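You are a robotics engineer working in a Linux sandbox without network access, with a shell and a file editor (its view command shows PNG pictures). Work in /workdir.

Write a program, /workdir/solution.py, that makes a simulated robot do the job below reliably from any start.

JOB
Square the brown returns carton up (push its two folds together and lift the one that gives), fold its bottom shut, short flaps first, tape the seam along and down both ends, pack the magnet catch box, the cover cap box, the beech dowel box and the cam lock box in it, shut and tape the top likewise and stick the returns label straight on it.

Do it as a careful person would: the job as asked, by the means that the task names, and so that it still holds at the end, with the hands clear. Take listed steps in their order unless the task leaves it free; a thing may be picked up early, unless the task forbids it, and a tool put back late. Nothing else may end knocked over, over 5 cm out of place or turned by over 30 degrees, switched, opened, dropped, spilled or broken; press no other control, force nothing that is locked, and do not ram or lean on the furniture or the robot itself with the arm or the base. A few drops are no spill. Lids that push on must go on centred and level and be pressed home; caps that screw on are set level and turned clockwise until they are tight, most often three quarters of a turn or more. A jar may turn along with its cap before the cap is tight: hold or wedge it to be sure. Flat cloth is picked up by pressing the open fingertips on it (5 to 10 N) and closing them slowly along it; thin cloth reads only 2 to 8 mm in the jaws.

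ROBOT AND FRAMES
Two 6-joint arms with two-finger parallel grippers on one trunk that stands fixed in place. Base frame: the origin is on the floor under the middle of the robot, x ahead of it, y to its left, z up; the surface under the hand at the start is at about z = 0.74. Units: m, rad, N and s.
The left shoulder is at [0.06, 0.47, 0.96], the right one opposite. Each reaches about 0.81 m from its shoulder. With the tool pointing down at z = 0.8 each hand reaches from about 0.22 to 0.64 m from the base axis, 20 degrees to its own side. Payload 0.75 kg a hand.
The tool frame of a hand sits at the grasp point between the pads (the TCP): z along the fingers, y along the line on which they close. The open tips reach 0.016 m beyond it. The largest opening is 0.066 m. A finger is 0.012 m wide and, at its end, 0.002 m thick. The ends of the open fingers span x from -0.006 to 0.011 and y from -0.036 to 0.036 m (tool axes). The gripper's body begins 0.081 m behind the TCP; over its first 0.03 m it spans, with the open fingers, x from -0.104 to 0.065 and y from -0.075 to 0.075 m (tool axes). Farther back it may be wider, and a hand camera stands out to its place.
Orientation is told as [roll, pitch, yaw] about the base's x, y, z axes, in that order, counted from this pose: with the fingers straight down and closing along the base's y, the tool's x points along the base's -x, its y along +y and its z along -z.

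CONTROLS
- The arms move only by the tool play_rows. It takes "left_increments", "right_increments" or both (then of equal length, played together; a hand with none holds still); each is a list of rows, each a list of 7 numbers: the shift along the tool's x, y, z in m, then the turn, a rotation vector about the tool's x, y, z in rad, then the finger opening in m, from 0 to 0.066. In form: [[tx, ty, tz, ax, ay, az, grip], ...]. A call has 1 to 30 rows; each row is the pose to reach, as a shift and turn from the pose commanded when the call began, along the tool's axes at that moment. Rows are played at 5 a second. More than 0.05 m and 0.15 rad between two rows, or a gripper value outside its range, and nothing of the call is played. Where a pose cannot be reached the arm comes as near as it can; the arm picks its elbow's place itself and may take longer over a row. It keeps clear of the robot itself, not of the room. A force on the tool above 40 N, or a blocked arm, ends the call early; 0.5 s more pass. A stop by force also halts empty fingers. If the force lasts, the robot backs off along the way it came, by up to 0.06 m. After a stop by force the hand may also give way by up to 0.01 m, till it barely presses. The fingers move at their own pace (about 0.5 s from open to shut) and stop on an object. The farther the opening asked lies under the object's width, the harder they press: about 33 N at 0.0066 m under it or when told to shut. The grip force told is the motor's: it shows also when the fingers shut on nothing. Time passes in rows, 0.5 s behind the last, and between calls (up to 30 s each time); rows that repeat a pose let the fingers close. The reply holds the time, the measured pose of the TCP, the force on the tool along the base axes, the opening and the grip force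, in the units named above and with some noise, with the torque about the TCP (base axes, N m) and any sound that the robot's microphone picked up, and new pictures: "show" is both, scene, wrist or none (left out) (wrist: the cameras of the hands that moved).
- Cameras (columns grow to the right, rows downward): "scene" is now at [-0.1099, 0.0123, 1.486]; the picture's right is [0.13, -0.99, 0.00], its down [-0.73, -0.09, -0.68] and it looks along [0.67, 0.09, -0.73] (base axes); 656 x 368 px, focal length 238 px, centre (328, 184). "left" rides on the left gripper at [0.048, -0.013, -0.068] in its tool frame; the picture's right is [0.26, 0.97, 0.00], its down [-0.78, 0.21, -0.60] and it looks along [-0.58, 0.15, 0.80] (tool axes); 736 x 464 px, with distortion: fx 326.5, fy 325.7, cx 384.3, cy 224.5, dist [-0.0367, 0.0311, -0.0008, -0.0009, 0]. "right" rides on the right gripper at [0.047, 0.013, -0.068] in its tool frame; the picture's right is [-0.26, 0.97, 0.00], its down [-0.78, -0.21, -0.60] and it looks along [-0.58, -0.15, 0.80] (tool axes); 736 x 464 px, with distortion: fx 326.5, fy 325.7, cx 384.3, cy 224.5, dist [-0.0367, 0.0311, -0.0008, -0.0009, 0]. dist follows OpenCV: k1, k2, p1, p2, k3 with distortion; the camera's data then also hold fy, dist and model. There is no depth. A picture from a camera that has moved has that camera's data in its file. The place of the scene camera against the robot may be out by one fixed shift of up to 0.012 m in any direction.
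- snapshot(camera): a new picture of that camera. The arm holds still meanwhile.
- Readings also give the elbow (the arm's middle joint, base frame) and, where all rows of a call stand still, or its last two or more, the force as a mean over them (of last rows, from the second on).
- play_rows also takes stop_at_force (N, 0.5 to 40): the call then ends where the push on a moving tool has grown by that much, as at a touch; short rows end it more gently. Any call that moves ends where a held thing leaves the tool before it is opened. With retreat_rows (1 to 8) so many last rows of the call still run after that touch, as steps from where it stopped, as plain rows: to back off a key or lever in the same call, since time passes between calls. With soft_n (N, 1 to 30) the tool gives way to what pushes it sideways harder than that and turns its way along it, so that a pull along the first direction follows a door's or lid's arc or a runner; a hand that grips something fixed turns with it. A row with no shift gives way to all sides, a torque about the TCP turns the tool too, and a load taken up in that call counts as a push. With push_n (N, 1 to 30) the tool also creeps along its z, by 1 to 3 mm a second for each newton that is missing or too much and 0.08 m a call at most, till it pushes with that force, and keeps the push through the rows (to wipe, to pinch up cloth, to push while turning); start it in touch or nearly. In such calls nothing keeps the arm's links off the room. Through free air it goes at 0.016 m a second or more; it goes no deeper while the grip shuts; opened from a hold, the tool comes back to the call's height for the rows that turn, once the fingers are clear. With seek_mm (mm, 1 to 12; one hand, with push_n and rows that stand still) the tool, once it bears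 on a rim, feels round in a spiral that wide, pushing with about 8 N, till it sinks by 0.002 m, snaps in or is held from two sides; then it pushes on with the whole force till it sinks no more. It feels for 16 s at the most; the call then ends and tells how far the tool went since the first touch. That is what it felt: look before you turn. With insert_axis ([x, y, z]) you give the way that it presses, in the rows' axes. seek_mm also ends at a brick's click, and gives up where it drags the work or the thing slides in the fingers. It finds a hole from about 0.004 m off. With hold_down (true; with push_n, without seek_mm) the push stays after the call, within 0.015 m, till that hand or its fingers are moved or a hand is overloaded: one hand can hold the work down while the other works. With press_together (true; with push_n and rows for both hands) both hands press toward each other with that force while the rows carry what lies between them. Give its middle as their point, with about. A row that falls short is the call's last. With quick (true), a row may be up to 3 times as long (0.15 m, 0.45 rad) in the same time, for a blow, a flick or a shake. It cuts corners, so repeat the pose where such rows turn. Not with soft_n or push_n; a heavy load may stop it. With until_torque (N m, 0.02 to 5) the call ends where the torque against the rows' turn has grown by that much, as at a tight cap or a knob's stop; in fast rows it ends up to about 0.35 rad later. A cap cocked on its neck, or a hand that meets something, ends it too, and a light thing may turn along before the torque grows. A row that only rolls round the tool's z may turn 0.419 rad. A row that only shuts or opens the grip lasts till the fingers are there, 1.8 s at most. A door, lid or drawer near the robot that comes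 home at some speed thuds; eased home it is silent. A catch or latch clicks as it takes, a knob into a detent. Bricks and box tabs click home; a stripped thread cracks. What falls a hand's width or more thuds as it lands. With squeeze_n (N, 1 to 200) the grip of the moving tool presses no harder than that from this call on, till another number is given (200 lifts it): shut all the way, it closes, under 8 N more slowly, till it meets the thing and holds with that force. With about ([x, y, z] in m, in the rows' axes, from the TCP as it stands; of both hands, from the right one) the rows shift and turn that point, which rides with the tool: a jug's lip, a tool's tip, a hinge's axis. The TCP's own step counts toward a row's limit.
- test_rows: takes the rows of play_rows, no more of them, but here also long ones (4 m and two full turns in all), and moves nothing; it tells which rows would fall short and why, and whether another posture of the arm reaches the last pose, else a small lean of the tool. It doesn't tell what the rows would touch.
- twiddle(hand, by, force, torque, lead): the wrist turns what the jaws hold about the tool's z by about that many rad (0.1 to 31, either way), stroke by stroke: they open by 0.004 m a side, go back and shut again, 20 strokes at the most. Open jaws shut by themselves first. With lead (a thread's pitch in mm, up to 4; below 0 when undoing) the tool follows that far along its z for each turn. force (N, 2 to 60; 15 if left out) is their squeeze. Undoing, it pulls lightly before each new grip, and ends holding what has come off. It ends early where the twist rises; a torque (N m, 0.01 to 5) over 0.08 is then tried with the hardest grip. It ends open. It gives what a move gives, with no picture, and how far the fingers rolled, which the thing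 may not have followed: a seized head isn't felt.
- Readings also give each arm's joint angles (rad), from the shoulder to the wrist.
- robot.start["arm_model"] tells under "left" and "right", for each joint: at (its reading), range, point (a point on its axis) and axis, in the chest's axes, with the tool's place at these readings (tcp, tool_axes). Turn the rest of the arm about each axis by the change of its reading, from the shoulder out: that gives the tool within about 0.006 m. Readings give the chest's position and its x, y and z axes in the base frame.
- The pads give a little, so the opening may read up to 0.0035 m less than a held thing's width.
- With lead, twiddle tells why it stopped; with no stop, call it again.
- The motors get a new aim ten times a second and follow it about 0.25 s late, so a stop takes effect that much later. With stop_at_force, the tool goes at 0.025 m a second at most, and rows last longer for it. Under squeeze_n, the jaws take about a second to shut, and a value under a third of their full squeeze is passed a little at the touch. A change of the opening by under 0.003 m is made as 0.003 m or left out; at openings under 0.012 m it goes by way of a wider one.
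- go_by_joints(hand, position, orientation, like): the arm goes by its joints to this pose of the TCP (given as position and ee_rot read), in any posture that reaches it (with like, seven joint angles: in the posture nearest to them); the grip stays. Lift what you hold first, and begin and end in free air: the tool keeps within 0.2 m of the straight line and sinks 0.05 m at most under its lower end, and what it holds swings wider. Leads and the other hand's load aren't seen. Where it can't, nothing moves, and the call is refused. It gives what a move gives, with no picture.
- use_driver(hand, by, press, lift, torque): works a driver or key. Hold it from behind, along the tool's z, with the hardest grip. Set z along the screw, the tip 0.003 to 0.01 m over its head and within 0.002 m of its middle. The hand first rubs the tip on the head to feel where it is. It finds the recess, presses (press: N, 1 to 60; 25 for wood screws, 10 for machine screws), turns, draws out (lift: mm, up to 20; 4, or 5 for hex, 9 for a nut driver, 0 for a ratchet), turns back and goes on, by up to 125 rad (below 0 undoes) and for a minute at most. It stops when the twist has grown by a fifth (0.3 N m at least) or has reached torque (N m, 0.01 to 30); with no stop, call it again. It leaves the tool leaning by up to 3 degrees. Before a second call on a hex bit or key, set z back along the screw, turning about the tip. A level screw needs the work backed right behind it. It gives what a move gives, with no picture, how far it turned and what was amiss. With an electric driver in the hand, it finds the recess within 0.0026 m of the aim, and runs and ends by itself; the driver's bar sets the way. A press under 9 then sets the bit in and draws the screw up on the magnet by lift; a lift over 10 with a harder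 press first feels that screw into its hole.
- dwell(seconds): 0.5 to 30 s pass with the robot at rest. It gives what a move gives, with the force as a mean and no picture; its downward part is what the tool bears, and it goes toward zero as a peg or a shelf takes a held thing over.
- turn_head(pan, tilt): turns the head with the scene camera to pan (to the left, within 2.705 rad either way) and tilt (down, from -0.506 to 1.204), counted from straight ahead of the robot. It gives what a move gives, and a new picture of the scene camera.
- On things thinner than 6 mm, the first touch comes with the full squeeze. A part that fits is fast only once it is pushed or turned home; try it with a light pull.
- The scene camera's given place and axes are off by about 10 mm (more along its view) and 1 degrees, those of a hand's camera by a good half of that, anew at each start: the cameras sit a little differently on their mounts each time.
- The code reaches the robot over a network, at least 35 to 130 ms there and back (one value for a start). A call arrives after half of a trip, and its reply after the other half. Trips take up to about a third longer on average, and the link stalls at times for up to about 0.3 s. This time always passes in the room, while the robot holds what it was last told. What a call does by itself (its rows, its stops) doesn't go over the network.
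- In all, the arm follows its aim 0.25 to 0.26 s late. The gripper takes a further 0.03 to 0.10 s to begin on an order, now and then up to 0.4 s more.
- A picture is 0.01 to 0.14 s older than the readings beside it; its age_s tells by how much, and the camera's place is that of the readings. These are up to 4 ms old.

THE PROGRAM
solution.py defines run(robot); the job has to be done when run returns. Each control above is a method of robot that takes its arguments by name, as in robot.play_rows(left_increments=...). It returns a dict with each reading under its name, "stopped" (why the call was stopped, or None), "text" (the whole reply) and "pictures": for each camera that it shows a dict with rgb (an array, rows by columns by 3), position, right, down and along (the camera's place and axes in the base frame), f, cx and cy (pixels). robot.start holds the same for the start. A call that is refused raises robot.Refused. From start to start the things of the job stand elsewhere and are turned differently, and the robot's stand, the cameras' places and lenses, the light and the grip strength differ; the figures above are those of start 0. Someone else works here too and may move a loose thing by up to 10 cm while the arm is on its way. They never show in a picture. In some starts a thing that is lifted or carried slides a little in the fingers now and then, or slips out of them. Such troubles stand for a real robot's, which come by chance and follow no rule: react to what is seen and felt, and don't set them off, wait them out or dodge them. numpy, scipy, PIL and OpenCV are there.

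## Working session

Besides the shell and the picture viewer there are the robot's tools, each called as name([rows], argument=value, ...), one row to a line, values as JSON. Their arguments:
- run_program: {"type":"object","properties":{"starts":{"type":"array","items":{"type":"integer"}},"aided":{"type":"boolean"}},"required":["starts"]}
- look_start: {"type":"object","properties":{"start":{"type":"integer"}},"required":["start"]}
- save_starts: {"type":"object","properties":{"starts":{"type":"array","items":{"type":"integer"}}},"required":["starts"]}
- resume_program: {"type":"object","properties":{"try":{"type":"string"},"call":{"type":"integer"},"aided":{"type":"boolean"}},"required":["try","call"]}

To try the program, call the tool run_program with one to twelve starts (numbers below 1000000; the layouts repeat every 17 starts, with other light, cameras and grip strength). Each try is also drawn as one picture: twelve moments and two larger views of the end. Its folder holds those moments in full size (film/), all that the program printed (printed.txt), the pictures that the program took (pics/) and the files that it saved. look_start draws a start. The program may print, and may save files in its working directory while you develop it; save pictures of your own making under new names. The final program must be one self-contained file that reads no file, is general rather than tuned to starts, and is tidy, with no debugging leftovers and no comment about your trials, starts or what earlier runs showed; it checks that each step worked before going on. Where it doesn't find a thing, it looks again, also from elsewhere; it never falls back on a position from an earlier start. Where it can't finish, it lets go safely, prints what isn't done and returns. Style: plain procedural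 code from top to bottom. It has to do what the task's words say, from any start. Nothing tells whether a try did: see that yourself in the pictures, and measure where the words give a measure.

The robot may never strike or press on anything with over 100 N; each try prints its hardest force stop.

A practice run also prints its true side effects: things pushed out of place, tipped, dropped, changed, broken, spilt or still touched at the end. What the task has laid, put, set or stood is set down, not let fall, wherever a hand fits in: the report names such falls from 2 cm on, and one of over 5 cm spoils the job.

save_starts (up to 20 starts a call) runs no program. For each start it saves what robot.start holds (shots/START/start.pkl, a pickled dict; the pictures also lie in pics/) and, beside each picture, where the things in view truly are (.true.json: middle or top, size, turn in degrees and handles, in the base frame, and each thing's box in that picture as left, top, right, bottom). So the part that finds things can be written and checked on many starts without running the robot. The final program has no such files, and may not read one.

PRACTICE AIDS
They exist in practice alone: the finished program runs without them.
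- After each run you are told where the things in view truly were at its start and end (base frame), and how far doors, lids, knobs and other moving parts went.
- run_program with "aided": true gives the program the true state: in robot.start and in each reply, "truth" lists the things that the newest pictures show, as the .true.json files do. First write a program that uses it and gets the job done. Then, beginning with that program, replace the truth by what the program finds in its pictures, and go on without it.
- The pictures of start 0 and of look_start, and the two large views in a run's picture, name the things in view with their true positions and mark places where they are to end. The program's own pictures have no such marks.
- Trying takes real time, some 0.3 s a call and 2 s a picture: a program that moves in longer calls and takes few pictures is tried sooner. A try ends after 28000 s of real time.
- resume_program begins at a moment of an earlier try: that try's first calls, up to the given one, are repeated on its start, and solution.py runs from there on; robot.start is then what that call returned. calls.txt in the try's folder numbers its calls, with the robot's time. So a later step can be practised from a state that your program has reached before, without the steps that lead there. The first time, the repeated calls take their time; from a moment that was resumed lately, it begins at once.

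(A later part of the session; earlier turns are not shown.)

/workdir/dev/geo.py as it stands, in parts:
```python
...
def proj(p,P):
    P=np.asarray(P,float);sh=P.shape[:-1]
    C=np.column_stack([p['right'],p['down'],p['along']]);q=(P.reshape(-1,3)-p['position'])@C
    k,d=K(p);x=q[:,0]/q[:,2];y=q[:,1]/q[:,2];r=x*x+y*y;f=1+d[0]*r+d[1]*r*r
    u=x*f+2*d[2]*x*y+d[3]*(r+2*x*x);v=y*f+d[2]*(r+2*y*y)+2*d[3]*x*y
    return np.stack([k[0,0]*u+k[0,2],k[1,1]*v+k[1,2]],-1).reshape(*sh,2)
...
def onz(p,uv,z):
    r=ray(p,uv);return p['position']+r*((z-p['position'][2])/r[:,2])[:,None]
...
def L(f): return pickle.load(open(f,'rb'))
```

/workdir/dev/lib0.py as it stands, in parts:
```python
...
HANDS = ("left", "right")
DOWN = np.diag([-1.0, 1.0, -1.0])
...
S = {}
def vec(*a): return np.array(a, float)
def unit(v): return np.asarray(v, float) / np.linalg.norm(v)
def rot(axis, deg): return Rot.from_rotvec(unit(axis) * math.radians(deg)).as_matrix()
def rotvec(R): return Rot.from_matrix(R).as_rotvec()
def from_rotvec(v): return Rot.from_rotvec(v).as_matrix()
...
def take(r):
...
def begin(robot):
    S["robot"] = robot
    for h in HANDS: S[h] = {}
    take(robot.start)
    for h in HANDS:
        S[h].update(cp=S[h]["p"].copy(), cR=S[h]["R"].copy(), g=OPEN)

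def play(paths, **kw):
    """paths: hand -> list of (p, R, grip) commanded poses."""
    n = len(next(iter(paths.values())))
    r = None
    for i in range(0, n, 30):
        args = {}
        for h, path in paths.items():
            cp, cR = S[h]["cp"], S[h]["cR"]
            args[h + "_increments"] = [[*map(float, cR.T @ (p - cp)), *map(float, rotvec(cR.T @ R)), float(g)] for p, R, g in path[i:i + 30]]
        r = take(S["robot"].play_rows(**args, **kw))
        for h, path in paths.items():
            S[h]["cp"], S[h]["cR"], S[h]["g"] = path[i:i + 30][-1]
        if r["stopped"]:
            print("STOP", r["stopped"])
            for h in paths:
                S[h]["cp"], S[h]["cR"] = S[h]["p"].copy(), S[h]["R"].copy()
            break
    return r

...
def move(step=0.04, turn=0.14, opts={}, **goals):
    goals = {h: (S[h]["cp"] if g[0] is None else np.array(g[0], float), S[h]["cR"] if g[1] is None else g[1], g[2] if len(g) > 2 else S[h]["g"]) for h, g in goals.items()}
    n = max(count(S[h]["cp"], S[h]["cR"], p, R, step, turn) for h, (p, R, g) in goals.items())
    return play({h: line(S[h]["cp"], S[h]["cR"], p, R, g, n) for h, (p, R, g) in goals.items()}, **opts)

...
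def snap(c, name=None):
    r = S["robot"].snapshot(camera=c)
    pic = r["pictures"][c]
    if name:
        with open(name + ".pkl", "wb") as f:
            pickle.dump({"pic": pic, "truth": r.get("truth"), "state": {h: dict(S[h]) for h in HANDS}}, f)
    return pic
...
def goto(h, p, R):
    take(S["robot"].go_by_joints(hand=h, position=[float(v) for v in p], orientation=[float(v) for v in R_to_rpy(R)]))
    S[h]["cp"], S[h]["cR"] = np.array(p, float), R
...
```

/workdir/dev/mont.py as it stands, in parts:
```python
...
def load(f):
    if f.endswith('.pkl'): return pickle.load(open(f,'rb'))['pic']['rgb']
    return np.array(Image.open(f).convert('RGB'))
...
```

run_program(starts=[0])

```text
start 0: the program ran to its end; ended at 51 s after 43 calls; force stops 2, the hardest at 49 N; side effects: none; picture: runs/005_start0/film.png
truly, at the start (base frame, m): brown returns carton middle [0.39, -0.04, 0.742], turned -88.0 degrees; magnet catch box middle [0.322, 0.259, 0.767], turned -33.0 degrees; brown returns carton inside top [0.346, -0.042, 0.818], turned -88.0 degrees; cover cap box middle [0.409, 0.203, 0.767], turned -33.0 degrees; beech dowel box middle [0.374, 0.34, 0.767], turned -33.0 degrees; cam lock box middle [0.461, 0.284, 0.767], turned -33.0 degrees; returns label middle [0.514, -0.385, 0.815], turned -90.0 degrees; brown returns carton front bottom flap middle [0.301, -0.044, 0.742], turned to 0.0 degrees (shut 90.0, open 0.0); brown returns carton left bottom flap middle [0.304, -0.013, 0.748], turned to 0.0 degrees (shut 90.0, open 0.0); brown returns carton back bottom flap middle [0.307, -0.193, 0.751], turned to 0.0 degrees (shut 90.0, open 0.0); brown returns carton left wall middle [0.389, -0.01, 0.748], turned to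 2.0 degrees (shut 90.0, open 0.0); brown returns carton back wall middle [0.396, -0.19, 0.751], turned to 178.0 degrees (shut 90.0, open 0.0); brown returns carton front top flap middle [0.479, -0.037, 0.742], turned to 0.0 degrees (shut 90.0, open 0.0); brown returns carton left top flap middle [0.474, -0.007, 0.748], turned to 0.0 degrees (shut 90.0, open 0.0); brown returns carton back top flap middle [0.484, -0.187, 0.751], turned to 0.0 degrees (shut 90.0, open 0.0); returns board middle [0.392, 0.272, 0.744], turned -33.0 degrees
truly, at the end (base frame, m): magnet catch box middle [0.322, 0.259, 0.767], turned -33.0 degrees; brown returns carton inside top [0.346, -0.042, 0.818], turned -88.0 degrees; cover cap box middle [0.409, 0.203, 0.767], turned -33.0 degrees; beech dowel box middle [0.374, 0.34, 0.767], turned -33.0 degrees; cam lock box middle [0.461, 0.284, 0.767], turned -33.0 degrees; returns label middle [0.514, -0.385, 0.815], turned -90.0 degrees; brown returns carton right bottom flap middle [0.312, -0.223, 0.744], turned to -0.0 degrees (shut 90.0, open 0.0); brown returns carton back bottom flap middle [0.307, -0.193, 0.751], turned to 0.0 degrees (shut 90.0, open 0.0); brown returns carton back wall middle [0.396, -0.19, 0.751], turned to 178.0 degrees (shut 90.0, open 0.0); label feeder middle [0.54, -0.385, 0.777], turned -90.0 degrees; red tape gun middle [0.419, -0.545, 0.769], turned -8.0 degrees; brown returns carton back top flap middle [0.484, -0.187, 0.751], turned to 0.0 degrees (shut 90.0, open 0.0); brown returns carton front bottom flap middle [0.301, -0.044, 0.742], turned to 0.0 degrees (shut 90.0, open 0.0); returns board middle [0.392, 0.272, 0.744], turned -33.0 degrees; brown returns carton left bottom flap middle [0.304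, -0.013, 0.748], turned to 0.0 degrees (shut 90.0, open 0.0); brown returns carton left wall middle [0.389, -0.01, 0.748], turned to 2.0 degrees (shut 90.0, open 0.0)
truly, parts that move: brown returns carton front bottom flap turns from 90 (shut) to 0 (open) degrees: 0 at the start, 0 to 0 on the way, 0 at the end; brown returns carton left bottom flap turns from 90 (shut) to 0 (open) degrees: 0 at the start, 0 to 0 on the way, 0 at the end; brown returns carton back bottom flap turns from 90 (shut) to 0 (open) degrees: 0 at the start, 0 to 0 on the way, 0 at the end; brown returns carton left wall turns from 90 (shut) to 0 (open) degrees: 2 at the start, 2 to 2 on the way, 2 at the end; brown returns carton back wall turns from 90 (shut) to 0 (open) degrees: 178 at the start, 178 to 178 on the way, 178 at the end; brown returns carton front top flap turns from 90 (shut) to 0 (open) degrees: 0 at the start, 0 to 0 on the way, 0 at the end; brown returns carton left top flap turns from 90 (shut) to 0 (open) degrees: 0 at the start, 0 to 0 on the way, 0 at the end; brown returns carton back top flap turns from 90 (shut) to 0 (open) degrees: 0 at the start, 0 to 0 on the way, 0 at the end
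]
left_ee_rot: [0.011, 0.026, -0.002]
left_force: [-1.2, -0.5, -0.9]
left_torque: [-0.04, -0.06, -0.01]
left_gripper_width: 0.0659
left_finger_force: 0.1
left_joint angles: [0.461, -0.271, 0.0, 1.916, 0.002, 1.525, 0.459]
left_elbow: [0.0402, 0.48, 1.2648]
right_position: [0.3276, -0.3712, 0.7577]
right_ee_rot: [0.005, -0.515, 0.866]
right_force: [0.6, -1.8, -2.8]
right_torque: [0.22, -0.13, 0.03]
right_gripper_width: 0.0002
right_finger_force: 0.1
right_joint angles: [0.113, 0.318, 0.0, 2.637, 2.07, 0.398, -2.791]
right_elbow: [0.2089, -0.4531, 1.2259]
right joints allow a turn about the tool's z of: [5.76, -0.175]
chest position: [-0.0, -0.0001, 0.9599]
chest axes: [[1.0, 0.0, 0.0], [0.0, 1.0, 0.0], [0.0, 0.0, 1.0]]
head pan, tilt: [0.126, 0.824]
stops so far: 2, the hardest at 49 N
stopped in row 7 (right hand): the force on the tool changed by as much as was asked; the commanded pose now lies on the row's line, as far along as the tool got
dw 0.7577 [ 0.3275 -0.3707  0.7578] [ 0.6 -1.  -5.1] 44.6
dw 0.7577 [ 0.3277 -0.3701  0.7583] [ 0.2  0.7 -3.3] 46.2
up left p [0.3023 0.349  1.0431] err_mm [ 2.3 -1.  -6.9] rerr [ 0.6  1.5 -0.1] f [-0.7  0.4 -0.1] w 0.0659 q [ 0.46 -0.27  1.92  0.    1.52  0.46]
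up right p [ 0.3287 -0.3687  0.787 ] err_mm [ 1.1  2.5 -0.7] rerr [0.4 0.2 0.5] f [ 2.8  0.  -5. ] w 0.0 q [ 0.12  0.18  2.64  1.73  0.36 -2.43]
clock: 51.3
left_position: [0.3023, 0.349, 1.0431]
left_ee_rot: [0.011, 0.026, -0.002]
left_force: [-0.4, -1.0, 0.7]
left_torque: [-0.03, -0.05, -0.01]
left_gripper_width: 0.0659
left_finger_force: 0.1
left_joint angles: [0.461, -0.271, 0.0, 1.915, 0.002, 1.525, 0.457]
left_elbow: [0.0402, 0.48, 1.2648]
right_position: [0.331, -0.37, 0.7683]
right_ee_rot: [-0.009, -0.527, 0.881]
right_force: [-2.0, -0.1, 2.8]
right_torque: [-0.21, 0.08, 0.0]
right_gripper_width: 0.0
right_finger_force: 0.1
right_joint angles: [0.115, 0.272, 0.0, 2.637, 2.007, 0.386, -2.73]
right_elbow: [0.1971, -0.4541, 1.2329]
right joints allow a turn about the tool's z of: [5.76, -0.349]
chest position: [-0.0, -0.0001, 0.9599]
chest axes: [[1.0, 0.0, 0.0], [0.0, 1.0, 0.0], [0.0, 0.0, 1.0]]
head pan, tilt: [0.126, 0.824]
stops so far: 2, the hardest at 49 N
push left p [0.3023 0.349  1.0431] err_mm [ 2.3 -1.  -6.9] rerr [ 0.6  1.5 -0.1] f [-0.4 -1.   0.7] w 0.0659 q [ 0.46 -0.27  1.92  0.    1.52  0.46]
push right p [ 0.331  -0.37    0.7683] err_mm [3.4 1.2 5.6] rerr [ 0.1 -1.   0.5] f [-2.  -0.1  2.8] w 0.0 q [ 0.12  0.27  2.64  2.01  0.39 -2.73]
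```

```bash
cd /workdir; R=runs/005_start0; head -32 $R/printed.txt | cut -c1-400; python3 dev/mont.py $R/h{0,1,2,3,4,5}.pkl -f; python3 -c "
from PIL import Image;import numpy as np
a=np.array(Image.open('dev/v.png'));Image.fromarray((255*(a/255.)**0.55).astype('uint8')).save('dev/v.png')"
```

```text
above left p [0.3024 0.3484 1.0426] err_mm [ 2.4 -1.6 -7.4] rerr [ 0.7  1.4 -0.3] f [ 5.2 -3.8  0.5] w 0.0659 q [ 0.46 -0.27  1.92  0.    1.52  0.46]
above right p [ 0.331  -0.37    0.7824] err_mm [1.  0.  2.4] rerr [-0.3 -0.5  0.8] f [1.8 1.5 1.9] w 0.0 q [ 0.11  0.2   2.64  1.83  0.36 -2.55]
right hand would fall short: row 1 (row 1: joint 6 at its end (1 is at the shoulder); short by 0.351 m and 0.017 rad; no clear posture reaches the last pose from here)
0.777 [ 0.3312 -0.3709  0.7777] [0.7 1.6 2.5] 19.7
0.774 [ 0.3306 -0.3708  0.7742] [1.  1.5 3. ] 20.5
0.771 [ 0.3304 -0.3713  0.771 ] [ 1.3 -0.8  2.3] 21.2
0.768 [ 0.3293 -0.3712  0.7675] [-0.8 -0.2  3. ] 22.0
0.765 [ 0.329  -0.3715  0.7643] [-1.1 -0.4  3.6] 22.8
0.762 [ 0.3286 -0.3713  0.7614] [-0.8  0.6  3.9] 23.5
0.759 [ 0.3279 -0.3714  0.7585] [-1.   0.7  3.3] 24.3
0.756 [ 0.3285 -0.3714  0.7573] [-10.2  -4.7  17.9] 25.1
0.753 [ 0.329  -0.3713  0.7572] [-17.   -8.5  31.9] 25.8
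STOP stopped in row 1 (right hand): the force on the tool passed its limit at 48 N (the readings are from after the stop); the commanded pose is now the measured one
0.7576 [ 0.3295 -0.3715  0.7576] [-0.9 -0.4  0.8] 26.7
0.7546 [ 0.3295 -0.3714  0.7576] [-5.2 -2.9  6.7] 27.5
0.7516 [ 0.3299 -0.3714  0.7573] [-16.6  -6.   30.2] 28.3
STOP stopped in row 1 (right hand): the force on the tool passed its limit at 49 N (the readings are from after the stop); the commanded pose is now the measured one
0.7576 [ 0.3296 -0.3713  0.7576] [-3.9 -2.3  7.7] 29.3
0.7546 [ 0.3304 -0.3716  0.7576] [-6.  -3.6  8.2] 30.2
dw 0.7546 [ 0.3307 -0.3714  0.7575] [-9.3 -5.  13.1] 32.8
dw 0.7546 [ 0.3307 -0.3714  0.7574] [-8.3 -4.9 14.1] 35.4
dw 0.7546 [ 0.3307 -0.3714  0.7574] [-9.5 -5.2 16.1] 37.9
dw 0.7546 [ 0.3307 -0.3714  0.7574] [-9.4 -5.8 15.1] 40.5
above left p [0.3022 0.349  1.0431] err_mm [ 2.2 -1.  -6.9] rerr [ 0.6  1.5 -0.1] f [-1.2 -0.5 -1.2] w 0.0659 q [ 0.46 -0.27  1.92  0.    1.52  0.46]
above right p [ 0.3289 -0.3708  0.7745] err_mm [-1.1 -0.8 -5.5] rerr [ 0.2  0.7 -0.3] f [ 3.2 -0.7 -5.5] w 0.0 q [ 0.11  0.24  2.64  1.88  0.37 -2.58]
STOP stopped in row 7 (right hand): the force on the tool changed by as much as was asked; the commanded pose now lies on the row's line, as far along as the tool got
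clock: 43.1
left_position: [0.3023, 0.349, 1.0431]
left_ee_rot: [0.011, 0.026, -0.002]
left_force: [-1.2, -0.5, -0.9]
left_torque: [-0.04, -0.06, -0.01]
left_gripper_width: 0.0659
```

View /workdir/dev/v.png

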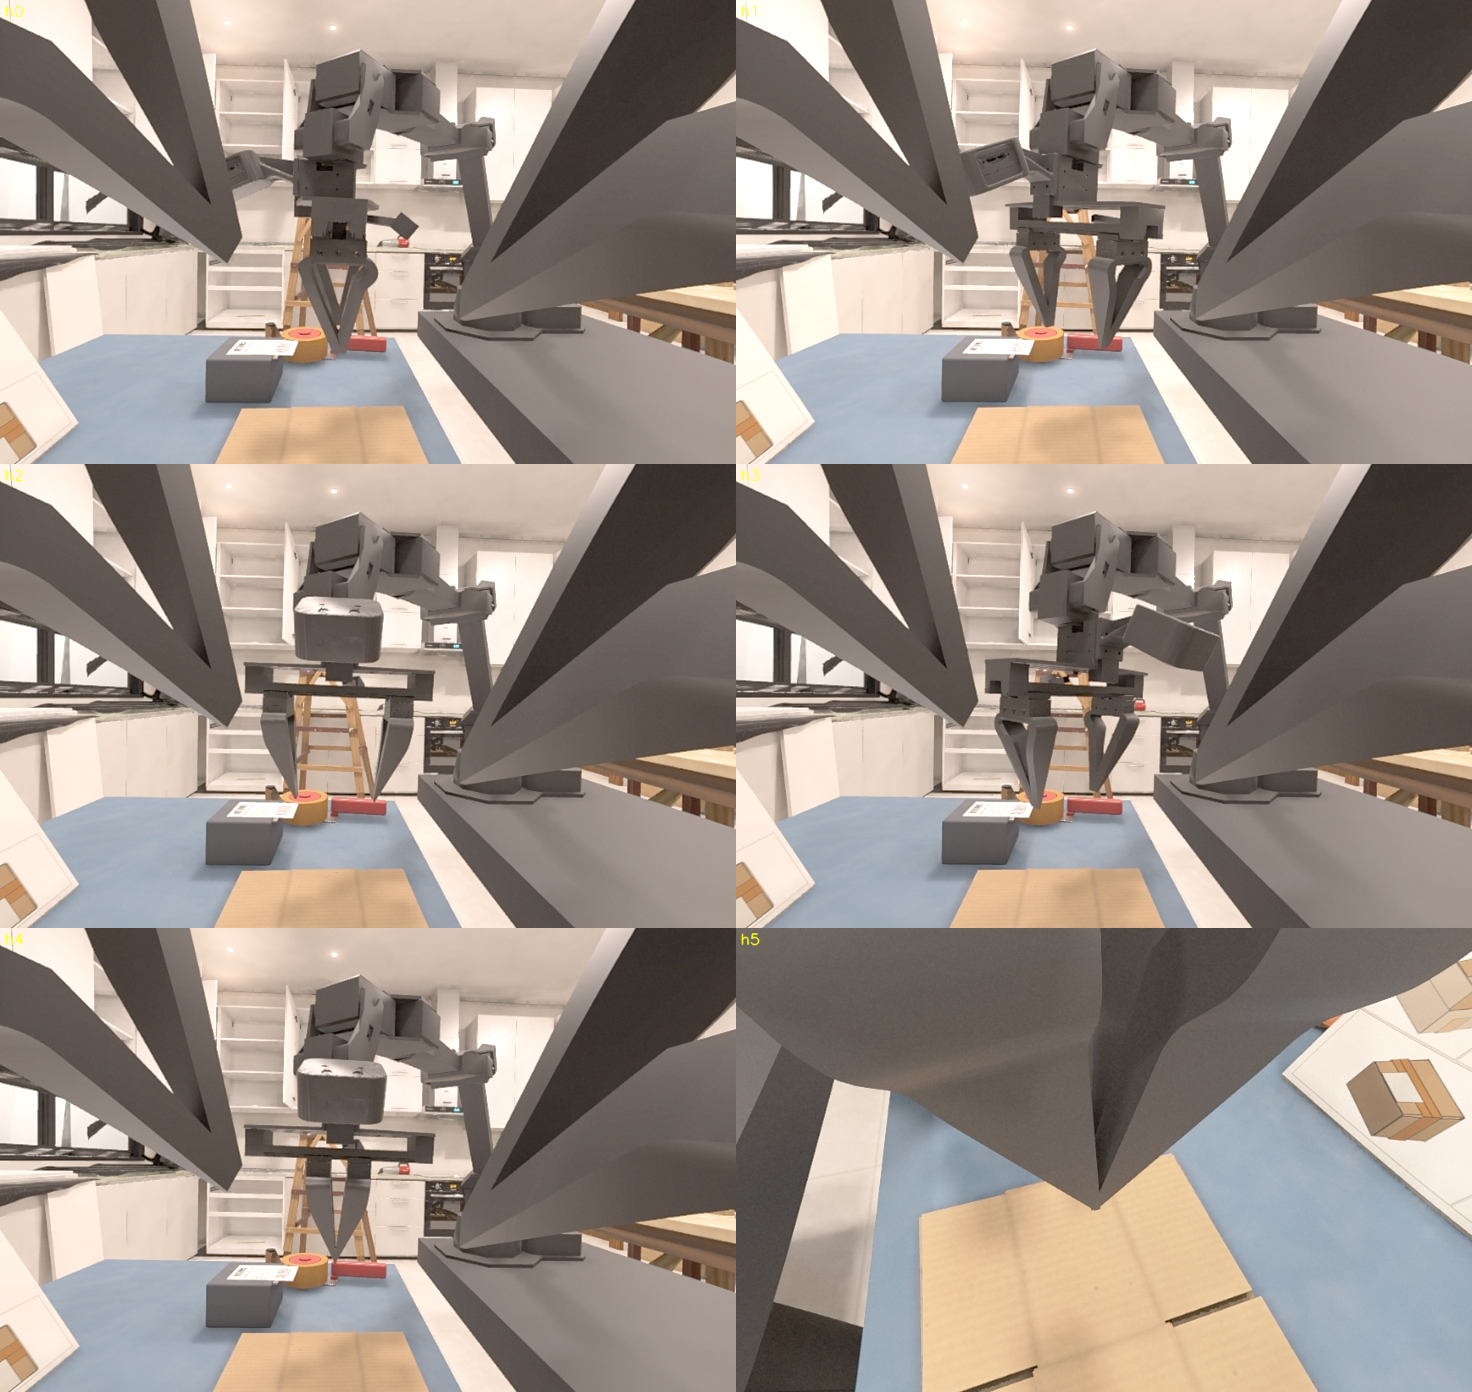

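```bash
cd /workdir; python3 -c "
import sys;sys.path.insert(0,'dev')
from geo import *
R='runs/005_start0/'
o=[]
for n,ax,off in (('h0',0,0.0),('h0',0,0.04),('h4',1,0.0)):
    d=L(R+n+'.pkl');p=d['pic'];s=d['state']['right'];res=0.0005
    a=np.arange(-0.12,0.12,res);b=np.arange(-0.28,0.04,res)
    B,A=np.meshgrid(b,a,indexing='ij');Q=np.zeros(A.shape+(3,));Q[...,ax]=A;Q[...,2]=B;Q[...,1-ax]=off
    m=proj(p,Q@s['R'].T+s['p']).astype('float32');im=cv2.remap(p['rgb'],m[...,0],m[...,1],cv2.INTER_CUBIC)
    im=(255*(im/255.)**0.5).astype('uint8')
    for v in np.arange(-0.28,0.04,0.02):
        r=int(round((v+0.28)/res));im[r,::3]=(255,0,0);cv2.putText(im,f'{v:.2f}',(0,r),0,0.4,(255,0,0))
    for v in np.arange(-0.12,0.119,0.02):
        r=int(round((v+0.12)/res));im[::3,r]=(255,0,0);cv2.putText(im,f'{v:.2f}',(r,12),0,0.35,(255,0,0))
    o.append(im)
Image.fromarray(np.hstack(o)).save('dev/v.png')
p=L(R+'h2.pkl')['pic']
# platform edge
uv=np.array([[418,309],[470,380],[540,460]],float);uv=np.array([735,463])-uv
for z in (0.80,0.82,0.833,0.85): print(z,onz(p,uv,z).round(3).tolist())
import pickle
d=pickle.load(open('shots/15/start.pkl','rb'));p=d['pictures']['scene']
for z in (0.80,0.82,0.833,0.85): print(z,onz(p,[[200,256],[400,253]],z).round(3).tolist())
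"
```

```text
0.8 [[0.171, -0.771, 0.8], [0.19, -0.286, 0.8], [0.186, -0.106, 0.8]]
0.82 [[0.189, -0.684, 0.82], [0.207, -0.242, 0.82], [0.203, -0.078, 0.82]]
0.833 [[0.201, -0.628, 0.833], [0.218, -0.213, 0.833], [0.214, -0.059, 0.833]]
0.85 [[0.216, -0.555, 0.85], [0.231, -0.176, 0.85], [0.228, -0.035, 0.85]]
0.8 [[0.199, 0.379, 0.8], [0.195, -0.23, 0.8]]
0.82 [[0.19, 0.368, 0.82], [0.186, -0.223, 0.82]]
0.833 [[0.184, 0.361, 0.833], [0.18, -0.219, 0.833]]
0.85 [[0.176, 0.351, 0.85], [0.172, -0.213, 0.85]]
```

View /workdir/dev/v.png

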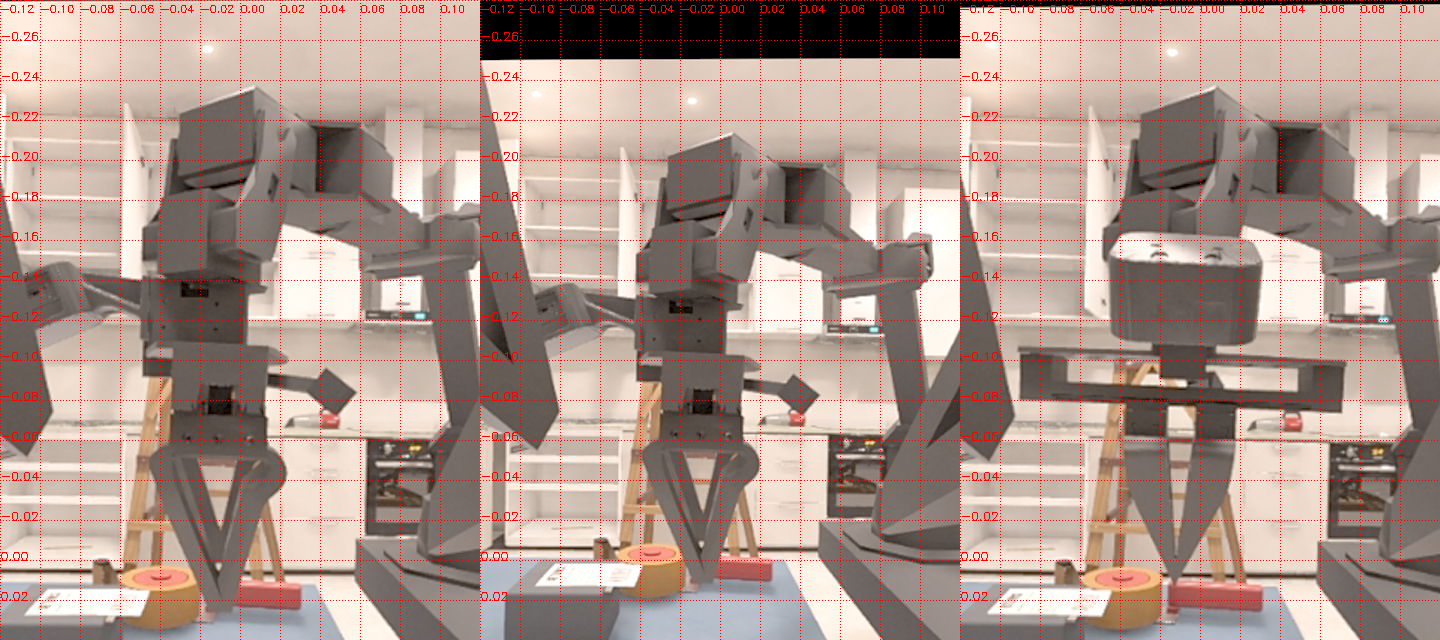

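```bash
cd /workdir; cat >> dev/lib0.py <<'EOF'
LOG = open("log.txt", "w")
def log(*a):
    print(*a, file=LOG, flush=True)
def show(tag=""):
    for h in HANDS:
        s = S[h]
        log(tag, h[0], "p", s["p"].round(4), "e", ((s["p"] - s["cp"]) * 1000).round(1), "re", np.degrees(rotvec(s["R"] @ s["cR"].T)).round(1), "f", s["f"], "w", s["w"], "q", s["q"].round(2))
def angles(tr):
    out = []
    for t in tr or []:
        n = t["name"].replace("brown returns carton", "").strip()
        if "now" in t: out.append("".join(w[0] for w in n.split()) + "=%g" % t["now"])
        elif n == "": out.insert(0, "C%s yaw%g tilt%g" % (t["centre"], t["yaw"], t["tilt"]))
    return " ".join(sorted(out))
def scene(name):
    r = S["robot"].snapshot(camera="scene")
    S["truth"] = r.get("truth")
    with open(name + ".pkl", "wb") as f:
        pickle.dump({"pic": r["pictures"]["scene"], "truth": r.get("truth"), "state": {h: dict(S[h]) for h in HANDS}}, f)
    log(name, "t=%.0f" % S["r"]["clock"], angles(r.get("truth")))
    return r["pictures"]["scene"]
def tfind(name):
    for t in S["truth"]:
        if t["name"] == name: return t
def tool(az, tilt, roll=0):
    """Fingers leaning by tilt from straight down toward azimuth az; roll 0: big camera on top, fingers side by side."""
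    return rot(Z, az) @ rot(Y, -tilt) @ DOWN @ rot(Z, roll)
TIP = 0.016
def at(tip, R): return np.array(tip, float) - TIP * R[:, 2], R
EOF
cat > dev/e4.py <<'EOF'

def run(robot):
    begin(robot)
    take(robot.turn_head(pan=-0.1,tilt=0.95))
    scene('s0')
    c=tfind('brown returns carton'); C=vec(*c['centre'][:2],0.74); yaw=c['yaw']+90
    a=rot(Z,yaw)@Y; b=rot(Z,yaw)@X
    RL=tool(yaw-90,42); RR=tool(yaw+80,35)
    goto('left',*at(C+a*0.13+Z*0.1,RL)); goto('right',*at(C-a*0.285+Z*0.1,RR))
    move(left=at(C+a*0.125+Z*0.02,RL),right=(*at(C-a*0.28+Z*0.02,RR),0.03))
    for h in HANDS:
        move(step=0.005,opts=dict(stop_at_force=5),**{h:(S[h]['cp']-Z*0.03,None)})
    show('touch')
    move(left=(S['left']['cp']+Z*0.0015,None),right=(S['right']['cp']+Z*0.0015,None))
    scene('s1'); snap('left','l1'); snap('right','r1')
    move(step=0.004,left=(S['left']['cp']-a*0.013,None),right=(S['right']['cp']+a*0.02,None)); show('in')
    scene('s2')
    p0=S['right']['cp'].copy()
    for k,th in enumerate((3,8,15,30,45,60,75,90)):
        t=math.radians(th)
        move(step=0.006,right=(p0+a*(0.15*(1-math.cos(t))+0.004)+Z*0.145*math.sin(t),None)); show(th)
        scene('u%d'%k)
    move(step=0.01,right=(S['right']['cp']-a*0.1+Z*0.03,None))
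    scene('v0'); take(robot.dwell(seconds=5)); scene('v1')
EOF
cat dev/lib0.py dev/e4.py > solution.py
```

```text
(no output)
```

run_program(starts=[0], aided=true)

```text
start 0: the program ran to its end; ended at 35 s after 33 calls; force stops 0; side effects: none; picture: runs/006_start0/film.png
truly, at the start (base frame, m): brown returns carton middle [0.39, -0.04, 0.742], turned -88.0 degrees; magnet catch box middle [0.322, 0.259, 0.767], turned -33.0 degrees; brown returns carton inside top [0.346, -0.042, 0.818], turned -88.0 degrees; cover cap box middle [0.409, 0.203, 0.767], turned -33.0 degrees; beech dowel box middle [0.374, 0.34, 0.767], turned -33.0 degrees; cam lock box middle [0.461, 0.284, 0.767], turned -33.0 degrees; returns label middle [0.514, -0.385, 0.815], turned -90.0 degrees; brown returns carton front bottom flap middle [0.301, -0.044, 0.742], turned to 0.0 degrees (shut 90.0, open 0.0); brown returns carton left bottom flap middle [0.304, -0.013, 0.748], turned to 0.0 degrees (shut 90.0, open 0.0); brown returns carton back bottom flap middle [0.307, -0.193, 0.751], turned to 0.0 degrees (shut 90.0, open 0.0); brown returns carton left wall middle [0.389, -0.01, 0.748], turned to 2.0 degrees (shut 90.0, open 0.0); brown returns carton back wall middle [0.396, -0.19, 0.751], turned to 178.0 degrees (shut 90.0, open 0.0); brown returns carton front top flap middle [0.479, -0.037, 0.742], turned to 0.0 degrees (shut 90.0, open 0.0); brown returns carton left top flap middle [0.474, -0.007, 0.748], turned to 0.0 degrees (shut 90.0, open 0.0); brown returns carton back top flap middle [0.484, -0.187, 0.751], turned to 0.0 degrees (shut 90.0, open 0.0); returns board middle [0.392, 0.272, 0.744], turned -33.0 degrees
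truly, at the end (base frame, m): brown returns carton middle [0.391, -0.04, 0.742], turned -88.0 degrees; magnet catch box middle [0.322, 0.26, 0.767], turned -33.0 degrees; brown returns carton inside top [0.346, -0.041, 0.818], turned -88.0 degrees; cover cap box middle [0.409, 0.202, 0.767], turned -34.0 degrees; beech dowel box middle [0.374, 0.34, 0.767], turned -33.0 degrees; cam lock box middle [0.461, 0.284, 0.767], turned -33.0 degrees; returns label middle [0.514, -0.385, 0.815], turned -90.0 degrees; brown returns carton left wall middle [0.39, -0.01, 0.748], turned to 2.0 degrees (shut 90.0, open 0.0); brown returns carton left bottom flap middle [0.305, -0.012, 0.748], turned to 0.0 degrees (shut 90.0, open 0.0); brown returns carton left top flap middle [0.475, -0.007, 0.748], turned to 0.0 degrees (shut 90.0, open 0.0); brown returns carton front bottom flap middle [0.302, -0.043, 0.742], turned to 0.0 degrees (shut 90.0, open 0.0); brown returns carton front top flap middle [0.479, -0.037, 0.742], turned to 0.0 degrees (shut 90.0, open 0.0); returns board middle [0.392, 0.272, 0.744], turned -33.0 degrees; brown returns carton back wall middle [0.395, -0.19, 0.751], turned to 178.0 degrees (shut 90.0, open 0.0); brown returns carton back top flap middle [0.484, -0.187, 0.751], turned to 0.0 degrees (shut 90.0, open 0.0); brown returns carton back bottom flap middle [0.306, -0.192, 0.751], turned to 0.0 degrees (shut 90.0, open 0.0)
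truly, parts that move: brown returns carton front bottom flap turns from 90 (shut) to 0 (open) degrees: 0 at the start, 0 to 0 on the way, 0 at the end; brown returns carton left bottom flap turns from 90 (shut) to 0 (open) degrees: 0 at the start, 0 to 0 on the way, 0 at the end; brown returns carton back bottom flap turns from 90 (shut) to 0 (open) degrees: 0 at the start, 0 to 0 on the way, 0 at the end; brown returns carton left wall turns from 90 (shut) to 0 (open) degrees: 2 at the start, 2 to 2 on the way, 2 at the end; brown returns carton back wall turns from 90 (shut) to 0 (open) degrees: 178 at the start, 178 to 178 on the way, 178 at the end; brown returns carton front top flap turns from 90 (shut) to 0 (open) degrees: 0 at the start, 0 to 0 on the way, 0 at the end; brown returns carton left top flap turns from 90 (shut) to 0 (open) degrees: 0 at the start, 0 to 0 on the way, 0 at the end; brown returns carton back top flap turns from 90 (shut) to 0 (open) degrees: 0 at the start, 0 to 0 on the way, 0 at the end
STOP stopped in row 3 (left hand): the force on the tool changed by as much as was asked; the commanded pose now lies on the row's line, as far along as the tool got
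STOP stopped in row 5 (right hand): the force on the tool changed by as much as was asked; the commanded pose now lies on the row's line, as far along as the tool got
```

```bash
cd /workdir; R=runs/006_start0; head -12 $R/log.txt; python3 dev/mont.py $R/{s1,s2,l1,r1}.pkl -f
```

```text
s0 t=1 C[0.39, -0.04, 0.742] yaw-88 tilt0 bbf=0 btf=0 bw=178 fbf=0 ftf=0 lbf=0 ltf=0 lw=2
touch l p [0.3814 0.0996 0.7647] e [-0.1 -0.4  0.3] re [ 0.  -0.2 -0.3] f [ 1.8 -1.3  1.5] w 0.0659 q [ 0.64  0.65  1.89  1.4   0.56 -2.11]
touch r p [ 0.3995 -0.3302  0.7655] e [0. 0. 0.] re [0. 0. 0.] f [4.1 1.1 0.9] w 0.03 q [ 0.08  0.48  2.2   1.16  0.66 -2.4 ]
s1 t=12 C[0.39, -0.04, 0.742] yaw-88 tilt0 bbf=0 btf=0 bw=178 fbf=0 ftf=0 lbf=0 ltf=0 lw=2
in l p [0.3814 0.0883 0.7698] e [-0.6  1.3  3.9] re [-0.1 -0.3 -0.4] f [-6.2  5.1  4.1] w 0.0659 q [ 0.66  0.65  1.86  1.37  0.55 -2.06]
in r p [ 0.3968 -0.3148  0.7666] e [-2.  -4.6 -0.4] re [-0.3  1.2 -1.1] f [-2.  -2.7  0.6] w 0.03 q [ 0.13  0.48  2.2   1.18  0.64 -2.33]
s2 t=13 C[0.39, -0.04, 0.742] yaw-88 tilt0 bbf=0 btf=0 bw=178 lbf=0 ltf=0 lw=2 rbf=-0 rtf=-0 rw=2
3 l p [0.3817 0.088  0.77  ] e [-0.3  1.   4.1] re [-0.1 -0.3 -0.4] f [-5.4  4.7  2.8] w 0.0659 q [ 0.66  0.65  1.86  1.37  0.55 -2.06]
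3 r p [ 0.3942 -0.3101  0.7674] e [-4.5 -4.1 -7.2] re [-0.5  2.2 -1.4] f [-1.4 -2.1 -3. ] w 0.03 q [ 0.14  0.47  2.2   1.16  0.64 -2.29]
u0 t=14 C[0.391, -0.04, 0.742] yaw-88 tilt0 bbf=0 btf=0 bw=178 lbf=0 ltf=0 lw=2 rbf=-0 rtf=-0 rw=2
8 l p [0.3817 0.0876 0.7698] e [-0.3  0.6  3.9] re [-0.1 -0.1 -0.2] f [-2.7  3.3  2. ] w 0.0659 q [ 0.66  0.65  1.86  1.37  0.55 -2.06]
8 r p [ 0.3935 -0.3082  0.7786] e [-5.1 -3.4 -8.6] re [-0.6  2.5 -1.3] f [-0.6 -0.9 -5.1] w 0.03 q [ 0.15  0.44  2.2   1.11  0.66 -2.23]
```

View /workdir/dev/v.png

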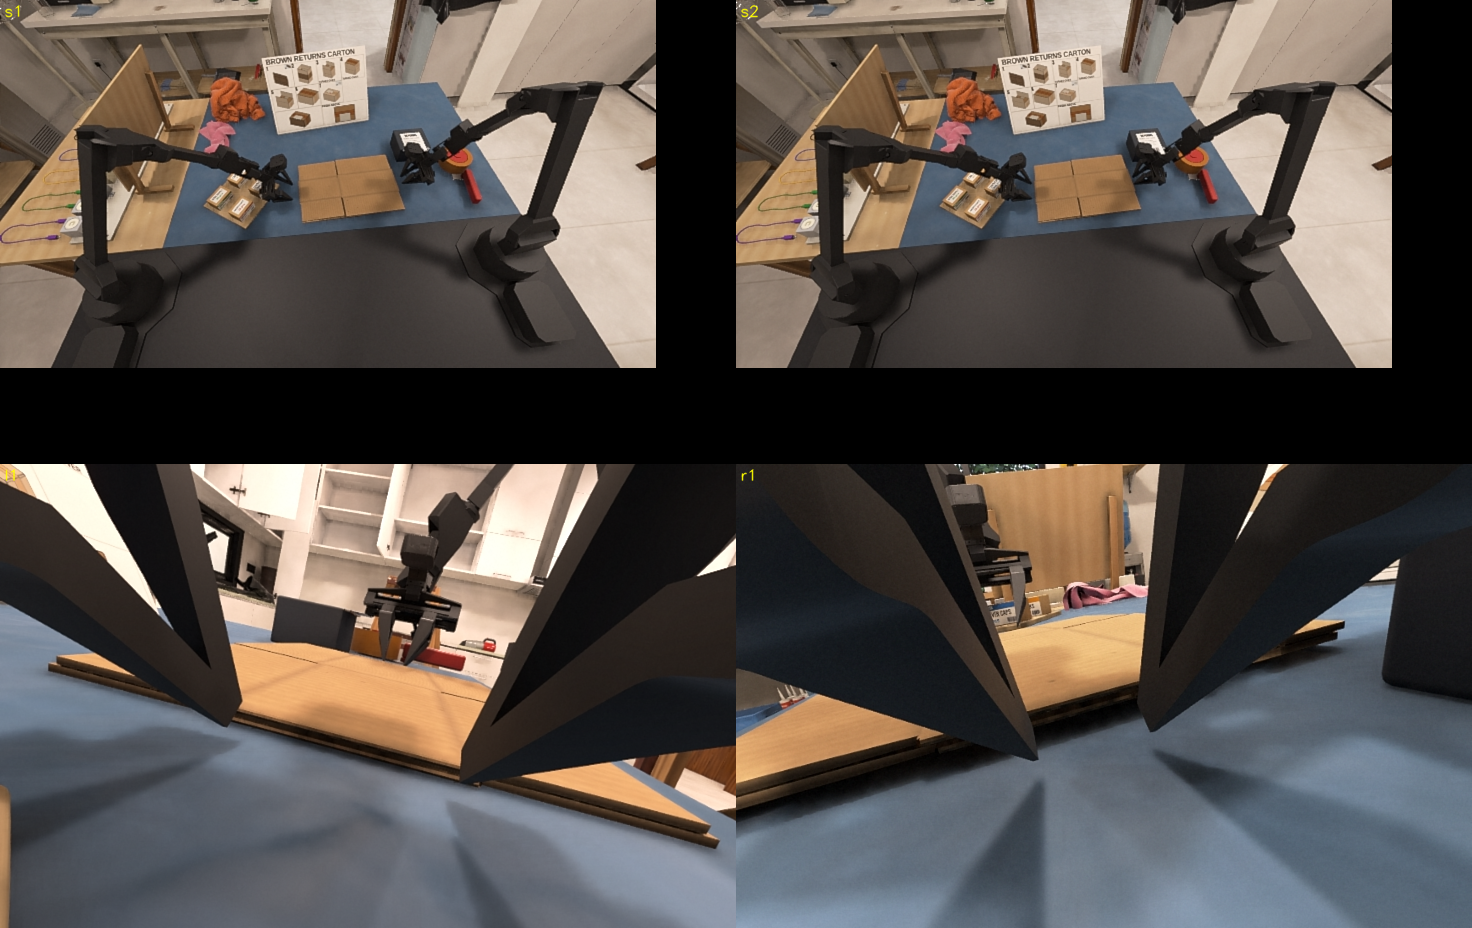

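```bash
cd /workdir; cat > dev/camerr.py <<'EOF'
import sys;sys.path.insert(0,'dev')
from geo import *
from scipy.spatial.transform import Rotation as Rot
from scipy.optimize import least_squares
import json,itertools
def corners(t):
    s=np.array(t['size'])/2;R=Rot.from_euler('z',t['yaw'],degrees=True).as_matrix()
    return np.array([t['centre']+R@(s*np.array(k)) for k in itertools.product((-1,1),repeat=3)])
def moved(p,x):
    q=dict(p);R=Rot.from_rotvec(x[3:6]).as_matrix();q['position']=p['position']+x[:3]
    for k in('right','down','along'):q[k]=R@p[k]
    return q
def fit(p,tr):
    T=[t for t in tr if 'box' in t and 'size' in t and t['tilt']==0 and 'gun' not in t['name']]
    if len(T)<2: return None
    def f(x):
        q=moved(p,x);r=[]
        for t in T:
            u=proj(q,corners(t));r+=list(np.r_[u.min(0),u.max(0)]-t['box'])
        return np.array(r)
    s=least_squares(f,np.zeros(6));return s.x,np.abs(f(np.zeros(6))).mean(),np.abs(s.fun).mean(),len(T)
if __name__=='__main__':
  for s in range(17):
    d=L(f'shots/{s}/start.pkl')
    for c in ('scene','left'):
        r=fit(d['pictures'][c],json.load(open(f'shots/{s}/pics/000_{c}.true.json'))['things'])
        if r: print(s,c,(r[0][:3]*1000).round(1),np.degrees(r[0][3:]).round(1),round(r[1],1),round(r[2],2),r[3])
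EOF
python3 dev/camerr.py
```

```text
0 scene [-53.3 -24.9 -51. ] [ 2.6 -5.1  1.3] 3.8 0.71 6
0 left [-29.7  57.5   8.9] [-5.4 -2.9 -2.1] 11.3 3.9 6
1 scene [-73.8  61.3  26.3] [-3.4 -2.7 -0.7] 5.5 1.08 6
1 left [ 264.1  213.7 -114.1] [-33.7  48.6   9.6] 66.6 18.86 5
2 scene [-6.9 -9.   7.9] [ 0.8 -0.2  0.6] 2.0 0.32 6
2 left [ 35.  169.2 -28.5] [-30.6   6.2  -3.4] 27.7 14.14 6
3 scene [-21.3   1.4   3.7] [ 0.5 -0.9 -0. ] 2.3 0.52 6
3 left [192.3 160.2 -28.7] [-27.2  39.6   0.6] 74.3 22.07 6
4 scene [  1.7 -26.   11.5] [1.  0.3 0.7] 1.0 0.32 6
4 left [12.2 72.9 24.7] [-7.6  5.7 -4.2] 15.0 2.21 6
5 scene [-6.   3.  16.5] [-1.5 -0.6 -0.1] 4.5 0.44 7
5 left [ 401.4   77.8 -282.9] [-11.6  78.6  -1.4] 54.3 5.68 3
6 scene [-6.7 -4.9 15. ] [0.9 0.5 1.2] 3.6 0.33 6
6 left [ -8.4 214.1   8.7] [-33.4   3.6   0.4] 24.7 13.64 6
7 scene [-1.7 -6.  -5.9] [ 0.  -0.5 -0.1] 1.2 0.26 6
7 left [130.5 165.  -38. ] [-25.7  19.3 -14.9] 82.6 17.65 6
8 scene [-55.6 -25.9 -44.8] [ 0.6 -6.5  0.3] 6.7 0.79 6
8 left [-1.2 42.7 13.2] [-9.9  4.2 -0. ] 29.4 2.46 6
9 scene [0.4 1.4 1.1] [ 0.6 -0.8 -1. ] 2.8 0.32 6
9 left [214.1 163.  -90.5] [-31.3  47.9   0.7] 143.5 17.68 5
10 scene [-21.2  -1.3   0.6] [ 0.5 -1.  -0.2] 1.4 0.38 6
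10 left [152.7 219.5   3.4] [-29.3  24.3   5.6] 27.1 17.78 6
11 scene [ 29.5 -24.6  14.8] [0.6 0.5 0.5] 5.4 0.3 6
11 left [165.5 246.6 -45. ] [-32.4  25.8  -3.3] 33.1 15.36 6
12 scene [ -8.  -27.    0.4] [-0.1  0.2  0.7] 4.6 0.27 6
12 left [151.   61.6  22.7] [-5.6 21.4 -2.6] 16.1 5.04 6
13 scene [-12.1 -13.9   8.1] [ 0.4 -0.3  1.1] 1.3 0.2 6
13 left [12.9 51.3 24.5] [-9.  -0.7 -0.2] 16.6 2.63 6
14 scene [-14.6 -27.8   3.3] [ 2.  -0.3  1.7] 3.3 0.68 6
14 left [ 5.3 59.5 17.8] [-10.8   0.9  -5. ] 14.7 3.66 6
15 scene [-62.6  37.5 -44.2] [-1.7 -5.  -0.1] 3.0 1.01 6
15 left [246.3 182.2 -43.6] [-26.2  38.9   0.6] 51.5 19.78 6
16 scene [ -0.2 -15.4  17.9] [1.2 0.8 1. ] 3.4 0.24 6
16 left [  9.3 224.5 -18.8] [-35.2   1.1  -6.7] 25.6 10.21 6
```

```bash
cd /workdir; python3 - <<'EOF'
s=open('dev/lib0.py').read()
s=s.replace('''        if r["stopped"]:
            print("STOP", r["stopped"])
            for h in paths:
                S[h]["cp"], S[h]["cR"] = S[h]["p"].copy(), S[h]["R"].copy()
            break
''','''        extra = [l for l in r["text"].split("\\n") if not l.startswith(("left", "right", "clock", "chest", "head", "stops so", "truth", "pictures"))]
        if extra: log("   TXT", " | ".join(extra)[:400])
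        if r["stopped"] or "push_n" in kw or "soft_n" in kw:
            for h in paths:
                S[h]["cp"], S[h]["cR"] = S[h]["p"].copy(), S[h]["R"].copy()
        if r["stopped"]: break
''')
s+='''
def press(h, d, n, rows=5, **kw):
    s = S[h]
    return play({h: [(s["cp"], s["cR"], s["g"])] * rows}, push_n=n, insert_axis=[float(v) for v in s["cR"].T @ unit(d)], **kw)
def settle(h, p, R=None, tol=0.0015, n=4):
    for _ in range(n):
        e = p - S[h]["p"]
        v = np.zeros(3) if R is None else rotvec(R @ S[h]["R"].T)
        if np.linalg.norm(e) < tol and np.linalg.norm(v) < 0.012: break
        move(**{h: (S[h]["cp"] + e, from_rotvec(v) @ S[h]["cR"])})
'''
open('dev/lib0.py','w').write(s)
EOF
cat > dev/e4.py <<'EOF'

def run(robot):
    begin(robot)
    take(robot.turn_head(pan=-0.1,tilt=0.95))
    scene('s0')
    c=tfind('brown returns carton'); C=vec(*c['centre'][:2],0.74); yaw=c['yaw']+90
    a=rot(Z,yaw)@Y; b=rot(Z,yaw)@X
    RL=tool(yaw-90,33); RR=tool(yaw+80,30)
    goto('left',*at(C+a*0.13+Z*0.1,RL)); goto('right',*at(C-a*0.285+Z*0.1,RR))
    move(left=at(C+a*0.122+Z*0.02,RL),right=(*at(C-a*0.275+Z*0.02,RR),0.03))
    for h in HANDS:
        press(h,-Z,2,10); show('touch')
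        move(**{h:(S[h]['cp']+Z*0.002,None)})
    show('lifted')
    scene('s1'); snap('left','l1'); snap('right','r1')
    for k in range(7):
        move(left=(S['left']['cp']-a*0.002,None),right=(S['right']['cp']+a*0.004,None)); show('in')
        scene('s2')
    p0=S['right']['cp'].copy()
    for k,th in enumerate((3,8,15,30,45,60,75,90)):
        t=math.radians(th)
        move(step=0.006,right=(p0+a*(0.15*(1-math.cos(t)))+Z*0.145*math.sin(t),None)); show(th)
        scene('u%d'%k)
    move(step=0.01,right=(S['right']['cp']-a*0.1+Z*0.03,None))
    scene('v0'); take(robot.dwell(seconds=5)); scene('v1')
EOF
cat dev/lib0.py dev/e4.py > solution.py
```

```text
(no output)
```

run_program(starts=[0], aided=true)

```text
start 0: the program ran to its end; ended at 43 s after 46 calls; force stops 0; side effects: returns left bottom is still touched; picture: runs/007_start0/film.png
truly, at the start (base frame, m): brown returns carton middle [0.39, -0.04, 0.742], turned -88.0 degrees; magnet catch box middle [0.322, 0.259, 0.767], turned -33.0 degrees; brown returns carton inside top [0.346, -0.042, 0.818], turned -88.0 degrees; cover cap box middle [0.409, 0.203, 0.767], turned -33.0 degrees; beech dowel box middle [0.374, 0.34, 0.767], turned -33.0 degrees; cam lock box middle [0.461, 0.284, 0.767], turned -33.0 degrees; returns label middle [0.514, -0.385, 0.815], turned -90.0 degrees; brown returns carton front bottom flap middle [0.301, -0.044, 0.742], turned to 0.0 degrees (shut 90.0, open 0.0); brown returns carton left bottom flap middle [0.304, -0.013, 0.748], turned to 0.0 degrees (shut 90.0, open 0.0); brown returns carton back bottom flap middle [0.307, -0.193, 0.751], turned to 0.0 degrees (shut 90.0, open 0.0); brown returns carton left wall middle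 [0.389, -0.01, 0.748], turned to 2.0 degrees (shut 90.0, open 0.0); brown returns carton back wall middle [0.396, -0.19, 0.751], turned to 178.0 degrees (shut 90.0, open 0.0); brown returns carton front top flap middle [0.479, -0.037, 0.742], turned to 0.0 degrees (shut 90.0, open 0.0); brown returns carton left top flap middle [0.474, -0.007, 0.748], turned to 0.0 degrees (shut 90.0, open 0.0); brown returns carton back top flap middle [0.484, -0.187, 0.751], turned to 0.0 degrees (shut 90.0, open 0.0); returns board middle [0.392, 0.272, 0.744], turned -33.0 degrees
truly, at the end (base frame, m): brown returns carton middle [0.393, -0.034, 0.742], turned -95.0 degrees; magnet catch box middle [0.322, 0.259, 0.767], turned -33.0 degrees; brown returns carton inside top [0.349, -0.03, 0.818], turned -95.0 degrees; cover cap box middle [0.409, 0.203, 0.767], turned -33.0 degrees; beech dowel box middle [0.374, 0.34, 0.767], turned -33.0 degrees; cam lock box middle [0.461, 0.284, 0.767], turned -33.0 degrees; returns label middle [0.514, -0.385, 0.815], turned -90.0 degrees; brown returns carton left wall middle [0.395, -0.004, 0.748], turned to 2.0 degrees (shut 90.0, open 0.0); brown returns carton left bottom flap middle [0.311, 0.003, 0.748], turned to 0.0 degrees (shut 90.0, open 0.0); brown returns carton left top flap middle [0.48, -0.011, 0.748], turned to 0.0 degrees (shut 90.0, open 0.0); brown returns carton front bottom flap middle [0.305, -0.027, 0.742], turned to 0.0 degrees (shut 90.0, open 0.0); brown returns carton front top flap middle [0.482, -0.041, 0.742], turned to 0.0 degrees (shut 90.0, open 0.0); brown returns carton back wall middle [0.381, -0.183, 0.751], turned to 178.0 degrees (shut 90.0, open 0.0); returns board middle [0.392, 0.272, 0.744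], turned -33.0 degrees; brown returns carton back top flap middle [0.47, -0.19, 0.751], turned to 0.0 degrees (shut 90.0, open 0.0); brown returns carton back bottom flap middle [0.293, -0.176, 0.751], turned to 0.0 degrees (shut 90.0, open 0.0)
truly, parts that move: brown returns carton front bottom flap turns from 90 (shut) to 0 (open) degrees: 0 at the start, 0 to 0 on the way, 0 at the end; brown returns carton left bottom flap turns from 90 (shut) to 0 (open) degrees: 0 at the start, 0 to 0 on the way, 0 at the end; brown returns carton back bottom flap turns from 90 (shut) to 0 (open) degrees: 0 at the start, 0 to 0 on the way, 0 at the end; brown returns carton left wall turns from 90 (shut) to 0 (open) degrees: 2 at the start, 2 to 2 on the way, 2 at the end; brown returns carton back wall turns from 90 (shut) to 0 (open) degrees: 178 at the start, 178 to 178 on the way, 178 at the end; brown returns carton front top flap turns from 90 (shut) to 0 (open) degrees: 0 at the start, 0 to 0 on the way, 0 at the end; brown returns carton left top flap turns from 90 (shut) to 0 (open) degrees: 0 at the start, 0 to 0 on the way, 0 at the end; brown returns carton back top flap turns from 90 (shut) to 0 (open) degrees: 0 at the start, 0 to 0 on the way, 0 at the end
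```

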